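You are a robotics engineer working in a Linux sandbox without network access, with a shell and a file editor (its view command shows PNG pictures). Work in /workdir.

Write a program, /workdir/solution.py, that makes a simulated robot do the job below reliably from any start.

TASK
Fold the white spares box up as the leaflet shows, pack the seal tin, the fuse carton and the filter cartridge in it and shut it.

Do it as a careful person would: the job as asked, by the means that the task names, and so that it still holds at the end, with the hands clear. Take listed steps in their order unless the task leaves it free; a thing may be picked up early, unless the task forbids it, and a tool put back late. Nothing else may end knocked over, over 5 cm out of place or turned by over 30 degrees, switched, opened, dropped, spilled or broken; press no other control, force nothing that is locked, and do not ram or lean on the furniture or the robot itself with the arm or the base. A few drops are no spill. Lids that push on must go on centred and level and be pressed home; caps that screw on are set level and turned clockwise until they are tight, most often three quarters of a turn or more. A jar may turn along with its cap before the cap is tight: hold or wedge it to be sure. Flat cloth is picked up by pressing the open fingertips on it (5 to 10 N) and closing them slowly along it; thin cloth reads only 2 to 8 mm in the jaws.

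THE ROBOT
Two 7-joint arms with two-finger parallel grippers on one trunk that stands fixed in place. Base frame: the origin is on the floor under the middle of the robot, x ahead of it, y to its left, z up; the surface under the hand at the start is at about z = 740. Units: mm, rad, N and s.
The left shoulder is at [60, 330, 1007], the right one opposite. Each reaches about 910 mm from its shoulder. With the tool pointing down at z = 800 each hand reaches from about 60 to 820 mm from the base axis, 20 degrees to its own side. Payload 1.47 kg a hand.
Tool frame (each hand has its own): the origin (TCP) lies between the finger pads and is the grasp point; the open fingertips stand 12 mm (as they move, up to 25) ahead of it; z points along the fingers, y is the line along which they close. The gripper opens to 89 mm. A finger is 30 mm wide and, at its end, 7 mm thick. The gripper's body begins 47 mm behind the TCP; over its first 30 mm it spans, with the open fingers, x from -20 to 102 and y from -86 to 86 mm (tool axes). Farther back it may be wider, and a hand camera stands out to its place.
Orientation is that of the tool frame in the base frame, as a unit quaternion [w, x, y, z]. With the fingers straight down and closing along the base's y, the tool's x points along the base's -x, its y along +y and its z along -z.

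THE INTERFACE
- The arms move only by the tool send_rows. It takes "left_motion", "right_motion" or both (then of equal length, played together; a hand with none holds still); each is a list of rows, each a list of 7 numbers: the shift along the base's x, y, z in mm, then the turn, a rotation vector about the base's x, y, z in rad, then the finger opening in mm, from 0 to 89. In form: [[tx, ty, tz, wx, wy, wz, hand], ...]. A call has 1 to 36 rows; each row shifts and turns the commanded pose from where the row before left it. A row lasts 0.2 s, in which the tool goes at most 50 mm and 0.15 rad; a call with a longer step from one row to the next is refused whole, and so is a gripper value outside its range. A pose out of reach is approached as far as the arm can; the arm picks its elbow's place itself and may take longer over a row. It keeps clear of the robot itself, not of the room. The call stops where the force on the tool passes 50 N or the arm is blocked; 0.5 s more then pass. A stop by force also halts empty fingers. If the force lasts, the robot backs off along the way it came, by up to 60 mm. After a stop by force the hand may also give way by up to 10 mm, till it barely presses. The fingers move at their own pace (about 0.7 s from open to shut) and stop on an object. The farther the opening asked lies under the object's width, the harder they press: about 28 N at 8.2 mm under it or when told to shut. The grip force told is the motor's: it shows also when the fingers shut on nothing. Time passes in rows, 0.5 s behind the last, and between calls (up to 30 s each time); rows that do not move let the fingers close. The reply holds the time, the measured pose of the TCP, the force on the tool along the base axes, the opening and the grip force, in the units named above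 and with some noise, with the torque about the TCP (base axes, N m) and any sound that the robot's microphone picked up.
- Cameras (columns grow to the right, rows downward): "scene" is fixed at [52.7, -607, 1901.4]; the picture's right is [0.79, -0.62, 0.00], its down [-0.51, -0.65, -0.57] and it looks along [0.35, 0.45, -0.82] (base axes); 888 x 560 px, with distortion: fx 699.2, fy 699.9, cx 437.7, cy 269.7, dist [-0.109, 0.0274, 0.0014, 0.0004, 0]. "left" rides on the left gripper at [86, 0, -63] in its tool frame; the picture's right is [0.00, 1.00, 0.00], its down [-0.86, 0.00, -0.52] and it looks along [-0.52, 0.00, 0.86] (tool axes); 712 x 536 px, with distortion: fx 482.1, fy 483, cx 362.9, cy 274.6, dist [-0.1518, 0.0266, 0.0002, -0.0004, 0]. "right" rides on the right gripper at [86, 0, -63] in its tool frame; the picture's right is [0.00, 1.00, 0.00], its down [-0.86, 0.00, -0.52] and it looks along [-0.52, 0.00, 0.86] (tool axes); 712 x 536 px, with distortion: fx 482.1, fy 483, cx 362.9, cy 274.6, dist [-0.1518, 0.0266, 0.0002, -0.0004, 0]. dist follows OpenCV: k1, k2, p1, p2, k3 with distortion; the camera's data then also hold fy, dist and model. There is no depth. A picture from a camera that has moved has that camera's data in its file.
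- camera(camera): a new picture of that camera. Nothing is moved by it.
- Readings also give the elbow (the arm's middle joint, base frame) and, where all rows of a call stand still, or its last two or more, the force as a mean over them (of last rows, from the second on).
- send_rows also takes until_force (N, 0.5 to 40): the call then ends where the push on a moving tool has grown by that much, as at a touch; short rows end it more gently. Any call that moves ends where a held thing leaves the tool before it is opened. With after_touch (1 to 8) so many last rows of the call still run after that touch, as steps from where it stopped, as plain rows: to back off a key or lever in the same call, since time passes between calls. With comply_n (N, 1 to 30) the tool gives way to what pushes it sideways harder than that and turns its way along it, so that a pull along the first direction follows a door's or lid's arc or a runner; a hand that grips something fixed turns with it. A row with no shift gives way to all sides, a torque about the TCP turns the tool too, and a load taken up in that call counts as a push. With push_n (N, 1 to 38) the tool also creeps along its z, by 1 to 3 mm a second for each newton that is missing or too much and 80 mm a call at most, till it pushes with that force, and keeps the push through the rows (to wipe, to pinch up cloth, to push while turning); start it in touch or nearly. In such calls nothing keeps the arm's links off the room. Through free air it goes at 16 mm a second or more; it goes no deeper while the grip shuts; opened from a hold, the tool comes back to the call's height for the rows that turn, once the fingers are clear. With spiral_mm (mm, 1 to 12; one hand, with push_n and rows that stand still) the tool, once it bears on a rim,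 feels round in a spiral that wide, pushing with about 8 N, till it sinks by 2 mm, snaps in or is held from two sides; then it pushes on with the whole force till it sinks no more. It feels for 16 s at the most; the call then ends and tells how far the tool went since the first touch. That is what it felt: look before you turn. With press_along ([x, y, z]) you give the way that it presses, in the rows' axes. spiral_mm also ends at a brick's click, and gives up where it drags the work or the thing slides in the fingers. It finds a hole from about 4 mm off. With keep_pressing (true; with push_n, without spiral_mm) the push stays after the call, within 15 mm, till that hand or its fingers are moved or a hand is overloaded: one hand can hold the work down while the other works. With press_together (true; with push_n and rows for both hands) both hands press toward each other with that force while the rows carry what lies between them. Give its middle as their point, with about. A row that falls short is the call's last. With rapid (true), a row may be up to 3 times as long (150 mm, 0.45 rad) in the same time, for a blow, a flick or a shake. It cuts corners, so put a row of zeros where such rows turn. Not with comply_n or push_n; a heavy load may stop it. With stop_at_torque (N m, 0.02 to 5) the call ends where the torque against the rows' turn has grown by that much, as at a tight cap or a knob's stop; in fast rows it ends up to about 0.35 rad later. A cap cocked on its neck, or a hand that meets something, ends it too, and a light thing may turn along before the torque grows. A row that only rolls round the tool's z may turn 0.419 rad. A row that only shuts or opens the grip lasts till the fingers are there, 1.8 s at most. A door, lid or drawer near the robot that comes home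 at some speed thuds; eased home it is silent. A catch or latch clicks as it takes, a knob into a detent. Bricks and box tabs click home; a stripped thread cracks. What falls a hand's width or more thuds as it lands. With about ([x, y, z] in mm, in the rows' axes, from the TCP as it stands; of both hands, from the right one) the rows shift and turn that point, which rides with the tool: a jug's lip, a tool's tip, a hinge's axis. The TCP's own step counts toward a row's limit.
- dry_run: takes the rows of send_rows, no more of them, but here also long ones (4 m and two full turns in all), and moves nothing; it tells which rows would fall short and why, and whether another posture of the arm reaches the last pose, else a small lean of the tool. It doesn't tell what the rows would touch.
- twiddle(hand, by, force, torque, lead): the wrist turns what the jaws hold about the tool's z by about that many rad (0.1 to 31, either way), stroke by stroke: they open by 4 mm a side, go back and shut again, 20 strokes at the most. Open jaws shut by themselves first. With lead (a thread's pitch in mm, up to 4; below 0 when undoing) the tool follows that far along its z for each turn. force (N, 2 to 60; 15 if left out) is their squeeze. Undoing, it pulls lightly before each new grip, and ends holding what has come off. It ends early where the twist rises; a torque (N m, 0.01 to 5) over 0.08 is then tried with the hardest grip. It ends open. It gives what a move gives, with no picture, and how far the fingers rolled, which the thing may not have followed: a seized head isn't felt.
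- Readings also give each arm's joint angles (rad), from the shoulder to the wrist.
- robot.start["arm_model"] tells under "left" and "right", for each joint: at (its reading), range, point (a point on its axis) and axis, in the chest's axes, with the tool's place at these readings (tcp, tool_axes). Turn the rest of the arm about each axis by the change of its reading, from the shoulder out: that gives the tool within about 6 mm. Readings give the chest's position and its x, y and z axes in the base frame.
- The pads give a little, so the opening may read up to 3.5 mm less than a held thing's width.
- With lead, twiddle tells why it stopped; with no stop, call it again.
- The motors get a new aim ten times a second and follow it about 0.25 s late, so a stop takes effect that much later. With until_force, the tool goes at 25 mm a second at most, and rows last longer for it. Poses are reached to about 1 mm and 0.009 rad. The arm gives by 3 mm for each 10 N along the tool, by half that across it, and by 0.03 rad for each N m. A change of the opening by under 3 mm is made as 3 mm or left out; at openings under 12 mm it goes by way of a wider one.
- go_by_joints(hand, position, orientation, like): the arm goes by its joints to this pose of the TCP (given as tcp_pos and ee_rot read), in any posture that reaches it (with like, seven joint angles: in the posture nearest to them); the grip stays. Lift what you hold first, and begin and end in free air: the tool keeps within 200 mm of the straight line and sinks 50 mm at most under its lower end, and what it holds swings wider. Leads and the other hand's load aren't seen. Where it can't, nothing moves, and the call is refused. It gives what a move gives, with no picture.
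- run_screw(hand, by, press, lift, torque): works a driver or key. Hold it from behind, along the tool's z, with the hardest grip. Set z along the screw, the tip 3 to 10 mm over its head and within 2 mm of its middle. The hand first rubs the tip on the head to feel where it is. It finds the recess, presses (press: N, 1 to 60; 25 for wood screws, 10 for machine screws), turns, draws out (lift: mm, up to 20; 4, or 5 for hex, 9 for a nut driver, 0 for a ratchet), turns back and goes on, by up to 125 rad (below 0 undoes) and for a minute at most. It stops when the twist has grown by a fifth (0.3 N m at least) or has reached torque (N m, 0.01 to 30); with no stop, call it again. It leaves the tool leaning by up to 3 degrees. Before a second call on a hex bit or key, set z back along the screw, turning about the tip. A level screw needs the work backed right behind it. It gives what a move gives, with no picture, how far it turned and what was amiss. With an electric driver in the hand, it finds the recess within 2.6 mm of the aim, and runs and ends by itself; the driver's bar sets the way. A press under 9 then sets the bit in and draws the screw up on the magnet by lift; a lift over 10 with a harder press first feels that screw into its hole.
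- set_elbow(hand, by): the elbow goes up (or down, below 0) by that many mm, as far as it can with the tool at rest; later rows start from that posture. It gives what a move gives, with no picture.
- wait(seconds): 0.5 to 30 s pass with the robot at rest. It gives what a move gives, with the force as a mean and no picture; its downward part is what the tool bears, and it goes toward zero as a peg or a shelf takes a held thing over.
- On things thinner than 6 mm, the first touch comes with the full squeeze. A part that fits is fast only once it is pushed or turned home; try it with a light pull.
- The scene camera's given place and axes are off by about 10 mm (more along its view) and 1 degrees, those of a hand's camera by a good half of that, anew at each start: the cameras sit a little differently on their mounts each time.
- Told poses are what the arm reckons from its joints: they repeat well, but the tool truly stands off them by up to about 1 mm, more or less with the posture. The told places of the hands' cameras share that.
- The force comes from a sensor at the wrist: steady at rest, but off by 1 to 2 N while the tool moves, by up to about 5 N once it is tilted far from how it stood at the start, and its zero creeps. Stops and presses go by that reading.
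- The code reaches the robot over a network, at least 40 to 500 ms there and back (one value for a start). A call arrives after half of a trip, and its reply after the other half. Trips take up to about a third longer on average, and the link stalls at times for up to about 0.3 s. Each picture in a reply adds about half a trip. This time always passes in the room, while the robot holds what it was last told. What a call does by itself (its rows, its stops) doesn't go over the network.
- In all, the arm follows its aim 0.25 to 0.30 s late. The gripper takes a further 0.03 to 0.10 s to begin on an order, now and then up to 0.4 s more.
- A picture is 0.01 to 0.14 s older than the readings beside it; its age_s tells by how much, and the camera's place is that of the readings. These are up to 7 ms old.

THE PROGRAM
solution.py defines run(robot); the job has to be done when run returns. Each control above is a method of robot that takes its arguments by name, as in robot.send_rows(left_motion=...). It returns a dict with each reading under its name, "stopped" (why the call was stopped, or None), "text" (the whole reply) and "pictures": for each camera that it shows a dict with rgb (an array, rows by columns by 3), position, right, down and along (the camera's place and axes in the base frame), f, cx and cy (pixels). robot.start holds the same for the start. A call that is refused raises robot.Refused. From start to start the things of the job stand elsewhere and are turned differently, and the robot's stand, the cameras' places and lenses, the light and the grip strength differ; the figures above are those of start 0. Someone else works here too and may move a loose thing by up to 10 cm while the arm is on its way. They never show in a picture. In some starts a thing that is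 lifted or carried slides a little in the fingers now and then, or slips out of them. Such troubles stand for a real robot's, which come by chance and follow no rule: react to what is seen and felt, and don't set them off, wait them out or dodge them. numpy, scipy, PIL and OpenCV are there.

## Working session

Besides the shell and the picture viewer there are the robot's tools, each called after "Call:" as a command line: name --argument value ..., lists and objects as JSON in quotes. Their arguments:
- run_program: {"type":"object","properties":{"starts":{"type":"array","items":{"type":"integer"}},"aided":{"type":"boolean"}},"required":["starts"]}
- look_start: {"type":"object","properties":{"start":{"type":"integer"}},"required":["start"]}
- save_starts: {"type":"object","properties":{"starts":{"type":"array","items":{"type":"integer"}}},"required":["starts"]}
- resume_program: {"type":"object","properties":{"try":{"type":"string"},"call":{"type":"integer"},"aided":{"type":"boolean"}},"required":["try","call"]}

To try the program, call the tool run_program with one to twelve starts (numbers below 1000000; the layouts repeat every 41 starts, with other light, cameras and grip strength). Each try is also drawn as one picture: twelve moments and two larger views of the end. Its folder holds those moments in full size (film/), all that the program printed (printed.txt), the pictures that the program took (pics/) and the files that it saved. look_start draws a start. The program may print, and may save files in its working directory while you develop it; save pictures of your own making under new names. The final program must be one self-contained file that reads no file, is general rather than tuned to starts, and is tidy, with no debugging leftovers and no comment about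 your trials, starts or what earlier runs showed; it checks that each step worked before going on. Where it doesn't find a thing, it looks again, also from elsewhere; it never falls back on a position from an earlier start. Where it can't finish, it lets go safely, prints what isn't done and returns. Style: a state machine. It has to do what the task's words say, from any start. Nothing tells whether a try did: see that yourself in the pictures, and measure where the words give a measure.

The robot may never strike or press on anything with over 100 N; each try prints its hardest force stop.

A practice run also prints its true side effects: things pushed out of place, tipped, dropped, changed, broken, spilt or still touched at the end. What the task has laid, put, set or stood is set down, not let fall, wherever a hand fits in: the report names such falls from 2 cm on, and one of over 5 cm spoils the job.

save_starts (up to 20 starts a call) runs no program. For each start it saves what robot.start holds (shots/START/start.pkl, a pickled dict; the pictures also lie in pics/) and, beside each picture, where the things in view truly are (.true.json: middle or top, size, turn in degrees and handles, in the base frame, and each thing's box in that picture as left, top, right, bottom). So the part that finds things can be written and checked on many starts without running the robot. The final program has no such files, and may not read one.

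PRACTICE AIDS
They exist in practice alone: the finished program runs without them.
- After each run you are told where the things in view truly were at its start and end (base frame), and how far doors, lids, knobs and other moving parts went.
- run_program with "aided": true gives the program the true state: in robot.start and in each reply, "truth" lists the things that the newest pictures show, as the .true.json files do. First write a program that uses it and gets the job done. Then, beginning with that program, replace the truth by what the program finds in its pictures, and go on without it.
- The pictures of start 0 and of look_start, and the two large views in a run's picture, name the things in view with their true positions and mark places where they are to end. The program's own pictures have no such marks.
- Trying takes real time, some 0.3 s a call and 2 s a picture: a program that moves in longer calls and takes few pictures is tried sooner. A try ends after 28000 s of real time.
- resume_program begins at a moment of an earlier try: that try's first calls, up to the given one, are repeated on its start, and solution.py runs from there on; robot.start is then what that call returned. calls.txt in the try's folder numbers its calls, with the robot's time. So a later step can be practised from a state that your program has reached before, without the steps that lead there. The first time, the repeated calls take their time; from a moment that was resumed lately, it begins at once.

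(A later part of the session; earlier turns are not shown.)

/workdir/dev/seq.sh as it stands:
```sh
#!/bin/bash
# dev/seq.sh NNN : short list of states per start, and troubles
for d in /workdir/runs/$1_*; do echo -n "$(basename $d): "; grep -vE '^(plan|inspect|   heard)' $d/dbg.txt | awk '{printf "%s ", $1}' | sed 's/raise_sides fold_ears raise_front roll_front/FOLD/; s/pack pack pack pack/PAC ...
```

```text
truly, at the start (base frame, mm): white spares box middle [384.0, -74.0, 741.0], turned -61.0 degrees; seal tin middle [591.0, -199.0, 750.0], turned -12.0 degrees; white spares box inside top [385.0, -73.0, 743.0], turned -61.0 degrees; fuse carton middle [484.0, -237.0, 750.0], turned 165.0 degrees; filter cartridge middle [428.0, -306.0, 750.0], turned -173.0 degrees; white spares box lid middle [541.0, 13.0, 741.0], turned to -0.0 degrees (shut 90.0, open 0.0); white spares box right lid wing middle [590.0, -70.0, 741.0], turned to 0.0 degrees (shut 90.0, open 0.0); white spares box back wall middle [465.0, -29.0, 741.0], turned to -0.0 degrees (shut 90.0, open 0.0); white spares box right back ear middle [516.0, -123.0, 741.0], turned to 0.0 degrees (shut 90.0, open 0.0); white spares box lid flap middle [613.0, 53.0, 741.0], turned to 0.0 degrees (shut 90.0, open 0.0); white spares box left lid wing middle [497.0, 98.0, 741.0], turned to 0.0 degrees (shut 90.0, open 0.0); white spares box left back ear middle [412.0, 64.0, 741.0], turned to 0.0 degrees (shut 90.0, open 0.0); white spares box right side middle [436.0, -168.0, 741.0], turned to -0.0 degrees (shut 90.0, open 0.0); white spares box left side middle [332.0, 20.0, 741.0], turned to -0.0 degrees (shut 90.0, open 0.0); white spares box front wall middle [303.0, -119.0, 741.0], turned to -0.0 degrees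 (shut 90.0, open 0.0); white spares box right front ear middle [355.0, -212.0, 741.0], turned to -0.0 degrees (shut 90.0, open 0.0)
truly, at the end (base frame, mm): white spares box middle [469.0, -60.0, 741.0], turned 1.0 degrees; white spares box inside top [469.0, -58.0, 743.0], turned 1.0 degrees; worn seal middle [422.0, 288.0, 745.0], turned 90.0 degrees; grease tub middle [232.0, -620.0, 764.0], turned -90.0 degrees; white spares box wall top middle [469.0, -123.0, 793.0], turned to 86.0 degrees (shut 90.0, open 0.0)
truly, parts that move: white spares box lid turns from 90 (shut) to 0 (open) degrees: -0 at the start, -0.1 to 92.3 on the way, 92.3 at the end; white spares box right lid wing turns from 90 (shut) to 0 (open) degrees: 0 at the start, -0.1 to 172 on the way, 99.2 at the end; white spares box back wall turns from 90 (shut) to 0 (open) degrees: -0 at the start, -0.2 to 90.5 on the way, 87.5 at the end; white spares box right back ear turns from 90 (shut) to 0 (open) degrees: 0 at the start, -25.8 to 153 on the way, 89.4 at the end; white spares box lid flap turns from 90 (shut) to 0 (open) degrees: 0 at the start, -0.1 to 102.7 on the way, 87 at the end; white spares box left lid wing turns from 90 (shut) to 0 (open) degrees: 0 at the start, 0 to 172 on the way, 97.4 at the end; white spares box left back ear turns from 90 (shut) to 0 (open) degrees: 0 at the start, -24.5 to 152.7 on the way, 89.5 at the end; white spares box right side turns from 90 (shut) to 0 (open) degrees: -0 at the start, -0 to 146.5 on the way, 89.2 at the end
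The box is folded, packed and shut.

start 543: the program ran to its end; ended at 730 s after 405 calls; force stops 0; side effects: none; picture: runs/091_start543/film.png
truly, at the start (base frame, mm): white spares box middle [529.0, 168.0, 741.0], turned -106.0 degrees; seal tin middle [564.0, -178.0, 750.0], turned 144.0 degrees; white spares box inside top [530.0, 168.0, 743.0], turned -106.0 degrees; fuse carton middle [544.0, -95.0, 750.0], turned -138.0 degrees; filter cartridge middle [660.0, -138.0, 750.0], turned 131.0 degrees; white spares box wall top middle [412.0, 201.0, 741.0], turned to -0.0 degrees (shut 90.0, open 0.0); white spares box inner wall middle [385.0, 209.0, 741.0], turned to -0.0 degrees (shut 90.0, open 0.0); white spares box front wall middle [440.0, 193.0, 741.0], turned to -0.0 degrees (shut 90.0, open 0.0); white spares box left front ear middle [469.0, 296.0, 741.0], turned to -0.0 degrees (shut 90.0, open 0.0); white spares box right front ear middle [410.0, 90.0, 741.0], turned to -0.0 degrees (shut 90.0, open 0.0); white spares box left side middle [558.0, 271.0, 741.0], turned to -0.0 degrees (shut 90.0, open 0.0); white spares box right side middle [499.0, 65.0, 741.0], turned to -0.0 degrees (shut 90.0, open 0.0); worn seal middle [472.0, 388.0, 745.0], turned 90.0 degrees; white spares box back wall middle [617.0, 143.0, 741.0], turned to -0.0 degrees (shut 90.0, open 0.0); knurled piston nut middle [542.0, 513.0, 872.0], turned -90.0 degrees; white spares box right back ear middle [588.0, 40.0, 741.0], turned to 0.0 degrees (shut 90.0, open 0.0)
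truly, at the end (base frame, mm): white spares box middle [465.0, -81.0, 741.0], turned 1.0 degrees; grease tub middle [282.0, -520.0, 764.0], turned -90.0 degrees; care caddy middle [462.0, -645.0, 750.0], turned -90.0 degrees; oil bottle middle [282.0, -668.0, 785.0], turned -90.0 degrees; white spares box wall top middle [466.0, -145.0, 793.0], turned to 87.7 degrees (shut 90.0, open 0.0); white spares box lid flap middle [466.0, -136.0, 785.0], turned to 91.3 degrees (shut 90.0, open 0.0); white spares box front wall middle [466.0, -148.0, 767.0], turned to 89.4 degrees (shut 90.0, open 0.0)
truly, parts that move: white spares box wall top turns from 90 (shut) to 0 (open) degrees: -0 at the start, -0 to 97.6 on the way, 87.7 at the end; white spares box inner wall turns from 90 (shut) to 0 (open) degrees: -0 at the start, -0 to 110.2 on the way, 91.7 at the end; white spares box front wall turns from 90 (shut) to 0 (open) degrees: -0 at the start, -0.1 to 90.6 on the way, 89.4 at the end; white spares box left front ear turns from 90 (shut) to 0 (open) degrees: -0 at the start, -26.8 to 152.8 on the way, 89.6 at the end; white spares box right front ear turns from 90 (shut) to 0 (open) degrees: -0 at the start, -20.3 to 155.7 on the way, 89.6 at the end; white spares box left side turns from 90 (shut) to 0 (open) degrees: -0 at the start, -0 to 146.8 on the way, 89.1 at the end; white spares box right side turns from 90 (shut) to 0 (open) degrees: -0 at the start, -0.1 to 144.5 on the way, 89.1 at the end; white spares box back wall turns from 90 (shut) to 0 (open) degrees: -0 at the start, -0.5 to 91.4 on the way, 87.1 at the end
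Not done: shutting the lid.
```

```bash
cd /workdir && dev/seq.sh 091 2>&1 | head -100
```

```text
091_start123: survey FOLD PACK SHUT The 
091_start130: survey drag make_room FOLD PACK SHUT The 
091_start170: survey drag drag FOLD PACK pack pack SHUT The 
091_start208: survey make_room make_room drag drag drag STOP drag Trouble drag drag FOLD PACK SHUT The 
   STOP #107 stopped in row 17 (left hand): the force on the tool passed its limit at 50 N (the reading ['drag', 'slide']
Trouble in drag: the arm was stopped stopped in row 17 (left hand): the force on the tool passed its limit at 50 N (the readings are from after the st
091_start258: survey make_room drag drag FOLD PACK SHUT The 
091_start296: survey drag drag drag FOLD PACK SHUT The 
091_start339: survey STOP drag Trouble drag drag FOLD pack Trouble PACK SHUT The 
   STOP #27 stopped in row 3 (right hand): the force on the tool passed its limit at 50 N (the reading ['drag', 'slide']
Trouble in drag: the arm was stopped stopped in row 3 (right hand): the force on the tool passed its limit at 50 N (the readings are from after the st
Trouble in pack: the seal tin is not between the fingers
091_start385: survey drag raise_sides fold_ears Trouble raise_front roll_front PACK SHUT The 
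Trouble in inspect_tray: it found no way there; nothing moved
091_start430: survey make_room drag drag drag drag drag FOLD PACK SHUT The 
091_start473: survey make_room make_room make_room drag drag FOLD PACK SHUT The 
091_start505: survey STOP drag Trouble drag drag FOLD PACK SHUT The 
   STOP #27 stopped in row 19 (right hand): the force on the tool passed its limit at 50 N (the readin ['drag', 'slide']
Trouble in drag: the arm was stopped stopped in row 19 (right hand): the force on the tool passed its limit at 50 N (the readings are from after the s
091_start543: survey drag drag FOLD PACK turn_tray crease raise_lid close_lid Trouble Trouble close_lid tuck_lid catch_lid tuck_lid catch_lid tuck_lid Giving Not 
Trouble in close_lid: the lid is caught on something
Trouble in inspect_shut: the box is not where it was left
```

```bash
cd /workdir && ls; ls runs 2>/dev/null | tail -20; wc -l src/*.py; cat dev/seq.sh
```

```text
__pycache__
dev
old
pics
runs
shots
solution.py
src
start0
tmp
090_start17
090_start28
090_start29
090_start43
090_start46
090_start60
090_start62
090_start65
091_start123
091_start130
091_start170
091_start208
091_start258
091_start296
091_start339
091_start385
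091_start430
091_start473
091_start505
091_start543
  328 src/a_base.py
  256 src/b_see.py
  133 src/c_room.py
  219 src/d_fold.py
   50 src/dbg.py
  183 src/e_lid.py
  526 src/f_job.py
 1695 total
#!/bin/bash
# dev/seq.sh NNN : short list of states per start, and troubles
for d in /workdir/runs/$1_*; do echo -n "$(basename $d): "; grep -vE '^(plan|inspect|   heard)' $d/dbg.txt | awk '{printf "%s ", $1}' | sed 's/raise_sides fold_ears raise_front roll_front/FOLD/; s/pack pack pack pack/PACK/; s/turn_tray crease raise_lid close_lid tuck_lid/SHUT/'; echo; grep -E '^Trouble|STOP' $d/dbg.txt | cut -c1-150; done
```

```bash
cd /workdir && cat src/a_base.py src/c_room.py
```

```text
"""Folds the white spares box, packs the three spares into it and shuts it."""
import re
from collections import Counter, namedtuple
from contextlib import suppress
from functools import partial
from itertools import groupby, permutations, product, takewhile

import cv2
import numpy as np
from scipy.ndimage import distance_transform_edt, gaussian_filter1d
from scipy.optimize import least_squares
from scipy.spatial import cKDTree
from scipy.spatial.transform import Rotation

# ---------------------------------------------------------------- geometry

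X, Y, Z = np.eye(3)
TABLE = 740.0
HANDS = ('left', 'right')
OUTWARD = {'left': 1, 'right': -1}
SHOULDER = {hand: np.array([60, 330 * OUTWARD[hand], 1007]) for hand in HANDS}
STIFFNESS = 1.6                         # N/mm, of a fingertip in contact

Pose = namedtuple('Pose', 'p R g')      # TCP, tool axes, finger opening


class Trouble(Exception):
    """A step did not work."""


class OutOfReach(Trouble):
    """A hand fell short of its way."""


def vec(*v):
    return np.array(v, float)


def unit(v):
    v = np.asarray(v, float)
    return v / np.linalg.norm(v)


def sin(deg):
    return np.sin(np.radians(deg))


def cos(deg):
    return np.cos(np.radians(deg))


def wrap(deg):
    return (deg + 180) % 360 - 180


def beyond(value, limit):
    return np.maximum(value - limit, 0)


def turn(axis, deg):
    return Rotation.from_rotvec(unit(axis) * np.radians(deg)).as_matrix()


def axes(z, x):
    """Axes with the given z, and x as near to the given one as can be."""
    z = unit(z)
    x = unit(x - z * (x @ z))
    return np.column_stack([x, np.cross(z, x), z])


def leaning(toward, deg):
    """Finger direction of a hand whose wrist leans over that way."""
    return -toward * sin(deg) - Z * cos(deg)


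def tip_ahead(g):
    """How far the fingertips stand ahead of the TCP at this opening."""
    return float(np.interp(g, [0, 10, 30, 50, 70, 89], [24.6, 25, 24.9, 22.8, 19, 12.1]))


def tip_of(pose, finger=None):
    """Point between the fingertips, or the pad's tip of the finger on the side `finger`."""
    across = 0 if finger is None else np.sign(pose.R[:, 1] @ finger) * pose.g / 2
    return pose.p + pose.R @ vec(0, across, tip_ahead(pose.g))


def tip_at(point, R, g, finger=None):
    """The pose that brings tip_of to this point."""
    return Pose(point - tip_of(Pose(np.zeros(3), R, g), finger), R, g)


def moved(pose, by, g=None):
    return Pose(pose.p + by, pose.R, pose.g if g is None else g)


def stretch(hand, pose):
    """Distance from shoulder to wrist that a pose takes; the arm spans from 170 to 649 mm."""
    arm = pose.p - 247 * pose.R[:, 2] - SHOULDER[hand]
    along = arm @ pose.R[:, 2]
    return np.hypot(along, np.sqrt(np.sum(arm * arm, axis=-1) - along ** 2) - 76)


def hand_balls(pose):
    """Middles and radii of balls that cover a hand, its camera and its wrist."""
    finger = [(pose.g / 2 + 4, 8, 16), (pose.g / 2 + 8, -18, 18), (pose.g / 2.7 + 38, -50, 18), (25, -68, 32)]
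    balls = np.array([*((0, side * y, z, radius) for side in (1, -1) for y, z, radius in finger),
                      *((0, 0, z, 46) for z in range(-100, -290, -45)),
                      (-44, 0, -97, 28), (60, 0, -103, 18), (89, 0, -80, 28)])
    return pose.p + balls[:, :3] @ pose.R.T, balls[:, 3]


def clearance(one, other):
    (p, r), (q, s) = hand_balls(one), hand_balls(other)
    return np.min(np.linalg.norm(p[:, None] - q, axis=-1) - r[:, None] - s)


class Place:
    """Where a thing lies. For the box: the middle of its base, A toward the lid, L to the left of that."""

    def __init__(self, x, y, deg):
        self.o, self.deg = vec(x, y, TABLE), deg
        self.R = turn(Z, deg)
        self.A, self.L = self.R[:, 0], self.R[:, 1]

    def at(self, a, l, z=0):
        return self.o + self.R @ vec(a, l, z)

    def world(self, points):
        return self.o + points @ self.R.T

    def local(self, points):
        return (points - self.o) @ self.R


# ---------------------------------------------------------------- arms

class Arms:
    """Moves the hands along lists of poses and keeps what they were last told."""

    def __init__(self, robot):
        self.robot = robot
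        self.read = dict(robot.start)
        self.aim, self.strain, self.floor, self.heard = {}, {}, {}, ''
        for hand in HANDS:
            self.aim[hand] = self.pose(hand)._replace(g=min(89.0, self.width(hand)))

    def pose(self, hand):
        w, x, y, z = self.read[hand + '_ee_rot']
        return Pose(vec(*self.read[hand + '_tcp_pos']), Rotation.from_quat([x, y, z, w]).as_matrix(),
                    self.width(hand))

    def width(self, hand):
        return self.read[hand + '_width']

    def force(self, hand):
        return vec(*self.read[hand + '_wrist_force'])

    def sync(self, hand):
        self.aim[hand] = self.pose(hand)._replace(g=self.aim[hand].g)

    def note(self, reply):
        self.read.update(reply)
        self.heard += str(reply.get('heard', ''))
        for hand in HANDS:
            if any(key.startswith(hand + ' hand out of reach') for key in reply):
                raise OutOfReach('the %s hand cannot reach there' % hand)
        return reply

    def wait(self, seconds):
        self.note(self.robot.wait(seconds=seconds))

    def settle(self, hand, pose, like=(0.2, -0.5, 0.0, 2.2, -0.1, 0.9, 0.3)):
        """Goes to the pose in a posture like that: as a rule, elbow up and wrist in the middle of its range."""
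        orientation = np.roll(Rotation.from_matrix(pose.R).as_quat(), 1).tolist()
        self.note(self.robot.go_by_joints(hand=hand, position=pose.p.tolist(), orientation=orientation, like=[*like]))
        self.sync(hand)

    def _stations(self, paths, step, swing):
        """The poses after each row, with equally many for both hands."""
        legs = max(len(path) for path in paths.values())
        paths = {h: [self.aim[h], *path] + [path[-1]] * (legs - len(path)) for h, path in paths.items()}
        out = {h: [] for h in paths}
        for i in range(legs):
            spin = {h: Rotation.from_matrix(p[i + 1].R @ p[i].R.T).as_rotvec() for h, p in paths.items()}
            rows = max(max(np.linalg.norm(p[i + 1].p - p[i].p) / step, np.linalg.norm(spin[h]) / swing)
                       for h, p in paths.items())
            rows = max(1, int(np.ceil(rows - 1e-6)))
            for h, p in paths.items():
                a, b = p[i], p[i + 1]
                for t in np.arange(1, rows + 1) / rows:
                    R = Rotation.from_rotvec(spin[h] * t).as_matrix() @ a.R
                    out[h].append(Pose(a.p + (b.p - a.p) * t, R, a.g + (b.g - a.g) * t))
        return out

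    @staticmethod
    def _rows(start, stations):
        return [[float(v) for v in (*(b.p - a.p), *Rotation.from_matrix(b.R @ a.R.T).as_rotvec(), b.g)]
                for a, b in zip([start, *stations], stations)]

    def send(self, paths, step=40, swing=0.14, rest=0, **options):
        """Plays the paths ({hand: poses}); gives the reason of a stop and what was left undone."""
        todo = self._stations(paths, step, swing)
        todo = {h: s + s[-1:] * rest for h, s in todo.items()}
        while any(todo.values()):
            rows = {h + '_motion': self._rows(self.aim[h], s[:36]) for h, s in todo.items()}
            why = self.note(self.robot.send_rows(**rows, **options))['stopped']
            if why:
                row = re.search(r'row (\d+)', why)
                done = int(row.group(1)) - 1 if row else 0
                for h, s in todo.items():
                    self.aim[h] = s[min(done, len(s) - 1)]
                    if "on the row's line" in why:
                        way = s[-1].p - s[0].p
                        way = way / max(np.linalg.norm(way), 1e-6)
                        self.aim[h] = moved(self.aim[h], way * ((self.pose(h).p - self.aim[h].p) @ way))
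                    else:
                        self.sync(h)
                return why, {h: s[done:] for h, s in todo.items()}
            for h, s in todo.items():
                self.aim[h] = s[:36][-1]
            todo = {h: s[36:] for h, s in todo.items()}
        return None, todo

    def follow(self, paths, **options):
        """Plays the paths to their end; a flap that slips off the fingers is no reason to stop."""
        for _ in range(6):
            why, paths = self.send(paths, **options)
            if why is None:
                return
            if 'left the tool' not in why:
                break
        raise Trouble('the arm was stopped ' + why)

    def go(self, hand, *path, **options):
        self.follow({hand: list(path)}, **options)

    def shift(self, hand, by, g=None, **options):
        self.go(hand, moved(self.aim[hand], by, g), **options)

    def lower(self, hand, depth, sure, force, step):
        """Creeps down until something is felt, and gives the depth reached. Above `sure` it tries again, harder."""
        top, goal = self.pose(hand).p[2], moved(self.aim[hand], -Z * depth)
        for limit in (force, 2 * force):
            if top - self.pose(hand).p[2] < sure:
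                self.send({hand: [goal]}, step=step, until_force=limit)
        return top - self.pose(hand).p[2]

    def press(self, hand, force):
        """Presses straight down, eases off what that drags sideways, and keeps on pressing until this hand is moved."""
        free, ease = self.force(hand), np.zeros(3)
        self.strain[hand] = -Z * force / STIFFNESS
        for rows, may_ease in ((4, True), (3, True), (3, False), (3, False)):
            stopped = self.note(self.robot.send_rows(
                **{hand + '_motion': [[*(ease / rows).tolist(), 0, 0, 0, float(self.aim[hand].g)]] * rows},
                push_n=force, keep_pressing=True, press_along=[0.0, 0.0, -1.0]))['stopped']
            self.sync(hand)
            self.strain[hand] += ease
            felt = self.force(hand) - free
            ease = felt * vec(1, 1, 0) / STIFFNESS * (may_ease and np.hypot(*felt[:2]) > 2)
            if not stopped and not ease.any():
                return
        raise Trouble('the %s hand finds no hold' % hand)

    def release(self, *hands, aside=0):
        """Takes presses back the way they were built up, so that nothing is dragged along."""
        paths = {h: [moved(self.aim[h], Z * 8 + aside - self.strain.pop(h))] for h in hands if h in self.strain}
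        if paths:
            self.follow(paths, step=12)
        for hand in paths:
            self.sync(hand)

    @staticmethod
    def heading(hand, R):
        """Which way the camera side points, counted without a jump over the wrist's whole range."""
        upright = Rotation.align_vectors([-Z], [R[:, 2]])[0].apply(R[:, 0])
        shift = 25 * OUTWARD[hand]
        return wrap(np.degrees(np.arctan2(upright[1], upright[0])) + shift) - shift

    def route(self, hand, goal, over, wide):
        """Up to the height `over`, across in a bow that is so wide, and down to the goal."""
        start = self.aim[hand]
        a, b = (moved(p, Z * max(0, TABLE + over - tip_of(p)[2])) for p in (start, goal))
        first, last = self.heading(hand, a.R), self.heading(hand, b.R)
        path = [a]
        for t in (0.25, 0.5, 0.75):
            z = unit(a.R[:, 2] * (1 - t) + b.R[:, 2] * t)
            level = axes(-Z, turn(Z, first + (last - first) * t) @ X)
            R = Rotation.align_vectors([z], [-Z])[0].as_matrix() @ level
            bow = vec(0, OUTWARD[hand], 0.5) * wide
            path.append(Pose(a.p + (b.p - a.p) * t + bow, R, a.g + (b.g - a.g) * t))
        return path + [b, goal]

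    def risk(self, plan):
        """A cost that grows as the hands come near each other in these moves."""
        now, cost = dict(self.aim), 0
        for paths in plan:
            for poses in zip(*self._stations(paths, 30, 0.15).values()):
                now.update(zip(paths, poses))
                cost += beyond(22, clearance(*now.values())) ** 2
        return cost

    def travel(self, goals, over=90):
        """Takes the hands ({hand: pose}) through free air: together or in turn, whichever keeps them apart."""
        self.release(*goals)
        turns = [[list(goals)], *([[hand] for hand in order] for order in permutations(goals) if len(goals) > 1)]
        ways = list(product(turns, (0, 100)))
        while True:
            plans = [[{h: self.route(h, goals[h], over, wide) for h in hands} for hands in order]
                     for order, wide in ways]
            best = np.argmin([self.risk(plan) + 50 * rank for rank, plan in enumerate(plans)])
            try:
                for paths in plans[best]:
                    self.follow(paths, step=48, swing=0.145)
                return
            except OutOfReach:
                del ways[best]
                if len(ways) < len(turns):
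                    raise
            finally:
                for hand in goals:
                    self.sync(hand)

    def reach_round(self, goals):
        """Travels with the left elbow swung outward, so that the right wrist finds room beside that forearm."""
        high = moved(goals['left'], Z * 100)
        self.travel({**goals, 'left': high}, over=120)
        self.settle('left', high, (-0.2, 0.6, 0.7, 1.7, -0.4, 1.2, self.read['left_joint angles'][6]))
        self.go('left', goals['left'], step=25)


# ---------------------------------------------------------------- room on the table

# What the box and the fingers take up at the table's level, and what the hands take up above it.
BLANK = outline(FLAT, 14)[0]
TRAY = np.vstack([outline(['lid'], 14)[0], outline(['rim'], 14)[0]])
LID_ROOM = [patch(120, 225, -120, 120), patch(225, 280, -72, 72)]
FOLD_LOW = np.vstack([patch(-195, -120, -80, 80), patch(-135, 135, -142, 142), patch(-25, 25, -160, 160), *LID_ROOM])
FOLD_HIGH = patch(-200, 220, -240, 240, pitch=25)
SHUT_LOW = np.vstack([patch(-90, 120, -90, 90), patch(165, 215, -148, 148), patch(280, 305, -25, 25), *LID_ROOM])
SHUT_HIGH = np.vstack([patch(-250, 300, -190, 190, pitch=25), patch(300, 400, -110, 110, pitch=25)])
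PIVOT = vec(52, 0, 0)                   # the middle of the blank


def spread(points, places):
    """Where the points of a thing lie for each (x, y, deg) of an array of places."""
    x, y, deg = np.moveaxis(np.asarray(places, float)[..., None], -2, 0)
    a, l = points[:, 0], points[:, 1]
    return np.stack([x + a * cos(deg) - l * sin(deg), y + a * sin(deg) + l * cos(deg)], axis=-1)


def numbers(place):
    return vec(*place.o[:2], place.deg)


def gap(points, others):
    """The least distance, seen from above, between two sets of points."""
    return cKDTree(others[:, :2]).query(points[..., :2])[0].min(axis=-1)


def in_way(points, spares, margin=8):
    """For each spare, whether it lies among the points."""
    return np.array([np.linalg.norm(points - place.o[:2], axis=-1).min(axis=-1)
                     < np.linalg.norm(SPARES[name].body, axis=1).max() + margin for name, place in spares.items()])


class Room:
    """A map of the table top, which tells how far it is to the things that have to be left alone."""

    PITCH = 4

    def __init__(self, views, box):
        self.level = grid(vec(560, 0, TABLE), 720, self.PITCH)
        self.open = np.any([wooden(view.colours(self.level)) for view in views], axis=0)
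        self.edge = self.level[np.argmax(self.open.sum(axis=1) * self.PITCH > 250), 0, 0]
        half = [vec(a, l, 0) for part in FLAT for a, l in HALF_OUTLINE[part][1]]
        corners = self.cells(box.world(np.vstack([half, half[::-1] * vec(1, -1, 1)])))
        blank = cv2.fillPoly(np.zeros(self.open.shape, np.uint8), [corners[:, ::-1].astype(np.int32)], 1)
        self.open |= cv2.dilate(blank, np.ones((3, 3), np.uint8)) > 0
        self.to_any = self.to_tall = None

    def cells(self, points):
        return np.rint((points[..., :2] - self.level[0, 0, :2]) / self.PITCH).astype(int).clip(0, len(self.level) - 1)

    def read(self, chart, points):
        cells = self.cells(points)
        return chart[cells[..., 0], cells[..., 1]]

    def on_table(self, place):
        return np.mean(self.read(self.open, place.world(circle(45)))) > 0.4

    def measure(self, spares):
        """Sorts what else stands on the table: small things are taken to be low, all others to be tall."""
        ahead = self.level[..., 0]
        free = self.open | ((ahead > 185) & (ahead < self.edge + 12))
        for place in spares.values():
            free |= np.linalg.norm(self.level - place.o, axis=-1) < 42
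        _, labels, stats, _ = cv2.connectedComponentsWithStats((~free).astype(np.uint8))
        area = stats[labels, cv2.CC_STAT_AREA] * self.PITCH ** 2 * ~free
        self.to_any, self.to_tall = (
            self.PITCH * (distance_transform_edt(area <= least) - distance_transform_edt(area > least))
            for least in (500, 3500))

    def crowding(self, low, high=None, margin=14):
        """A cost that grows as low points come near anything, and high points near tall things."""
        cost = beyond(margin, self.read(self.to_any, low).min(axis=-1)) ** 2
        return cost if high is None else cost + beyond(0, self.read(self.to_tall, high).min(axis=-1)) ** 2 / 25

    def _choose(self, box, ideal, inset, low, high, poses, spares, slack, shunned=(0, 0)):
        """The best place near `ideal` for a piece of work; the present one, if it is not much worse."""
        places = np.array([numbers(box), *((x, y, ideal[2]) for x in self.edge + np.arange(90, 260, 10)
                                           for y in range(-200, 300, 10))])
        taken, depth = spread(low, places), places[:, 0] - self.edge
        cost = self.crowding(taken, spread(high, places)) + 6 * in_way(taken, spares).sum(axis=0)
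        cost += np.sum((wrap(places - ideal)[:, 2:] / 3) ** 2, axis=1)
        cost += np.sum(((places - ideal)[:, :2] / (25, 60)) ** 2, axis=1)
        cost += beyond(inset, depth) ** 2 / 4 + 30 * ((depth > shunned[0]) & (depth < shunned[1]))
        for hand, pose in poses(Place(0, 0, ideal[2])):
            reach = stretch(hand, moved(pose, places * (1, 1, 0)))
            cost += beyond(reach, 600) ** 2 / 40 + beyond(190, reach) ** 2 / 4
        return box if cost[0] < cost.min() + slack else Place(*places[np.argmin(cost)])

    def place_to_fold(self, box, spares, slack):
        """The blank's front edge is kept from lying just at the table's edge, where a finger would hook on that."""
        ideal = vec(max(self.edge + 200, 440), np.clip(box.o[1], 40, 120), 0)
        return self._choose(box, ideal, 145, FOLD_LOW, FOLD_HIGH, fold_poses, spares, slack, (156, 186))

    def place_to_shut(self, box, slack=0):
        """Nearer than 455 mm, the left arm comes too close to the trunk."""
        inset = max(150, 455 - self.edge)
        return self._choose(box, vec(465, 20, 90), inset, SHUT_LOW, SHUT_HIGH, shut_poses, {}, slack)

    def way(self, start, goal, shape, spares, gripped=False):
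        """Places that lead a shape to the goal, by way of a spot where it turns.

        Only a gripped one may turn as it goes: a card that pivots on one fingertip slips under the other one.
        """
        first, last = (vec(*place.world(PIVOT)[:2], place.deg) for place in (start, goal))
        last[2] = first[2] + wrap(last[2] - first[2])
        ends = [last] if abs(last[2] - first[2]) < 120 else [last, last - Z * 360 * np.sign(last[2] - first[2])]
        spots = [first, last, *patch(self.edge + 100, self.edge + 280, last[1] - 180, last[1] + 120, pitch=20)]
        corners = [[first, (x, y, first[2]), (x, y, end[2]), end] for end in ends for x, y, _ in spots]
        corners = np.array(corners + [np.linspace(first, last, 4)] * gripped)
        legs = [np.linspace(corners[:, i], corners[:, i + 1], count + 1, axis=1)[:, 1:]
                for i, count in enumerate((10, 30, 10))]
        ways = np.concatenate([corners[:, :1], *legs], axis=1)
        length = np.linalg.norm(np.diff(ways, axis=1) * (1, 1, 2), axis=-1).sum(axis=1)
        ways[..., :2] = spread(-PIVOT[None], ways)[..., 0, :]
        taken = spread(shape, ways)
        cost = (self.crowding(taken) + beyond(self.edge + 85, ways[..., 0]) ** 2).mean(axis=1) * 5 + length / 25
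        cost += 6 * in_way(taken.reshape(len(ways), -1, 2), spares).sum(axis=0)
        return [Place(*place) for place in ways[np.argmin(cost)]]

    def spot_aside(self, hand, name, spares, needed):
        """The nearest place for a spare where it is out of the way and easy to take again."""
        spots = patch(self.edge + 50, self.edge + 380, -600, 600, pitch=10)[:, None, :2]
        others = np.array([place.o for other, place in spares.items() if other != name])
        cost = self.crowding(spots, margin=90)
        cost += beyond(60, gap(spots, needed)) ** 2 + beyond(95, gap(spots, others)) ** 2
        cost += beyond(np.linalg.norm(spots[:, 0] - SHOULDER[hand][:2], axis=1), 620) ** 2
        cost += np.linalg.norm(spots[:, 0] - spares[name].o[:2], axis=1) / 10
        return vec(*spots[np.argmin(cost), 0], TABLE)
```

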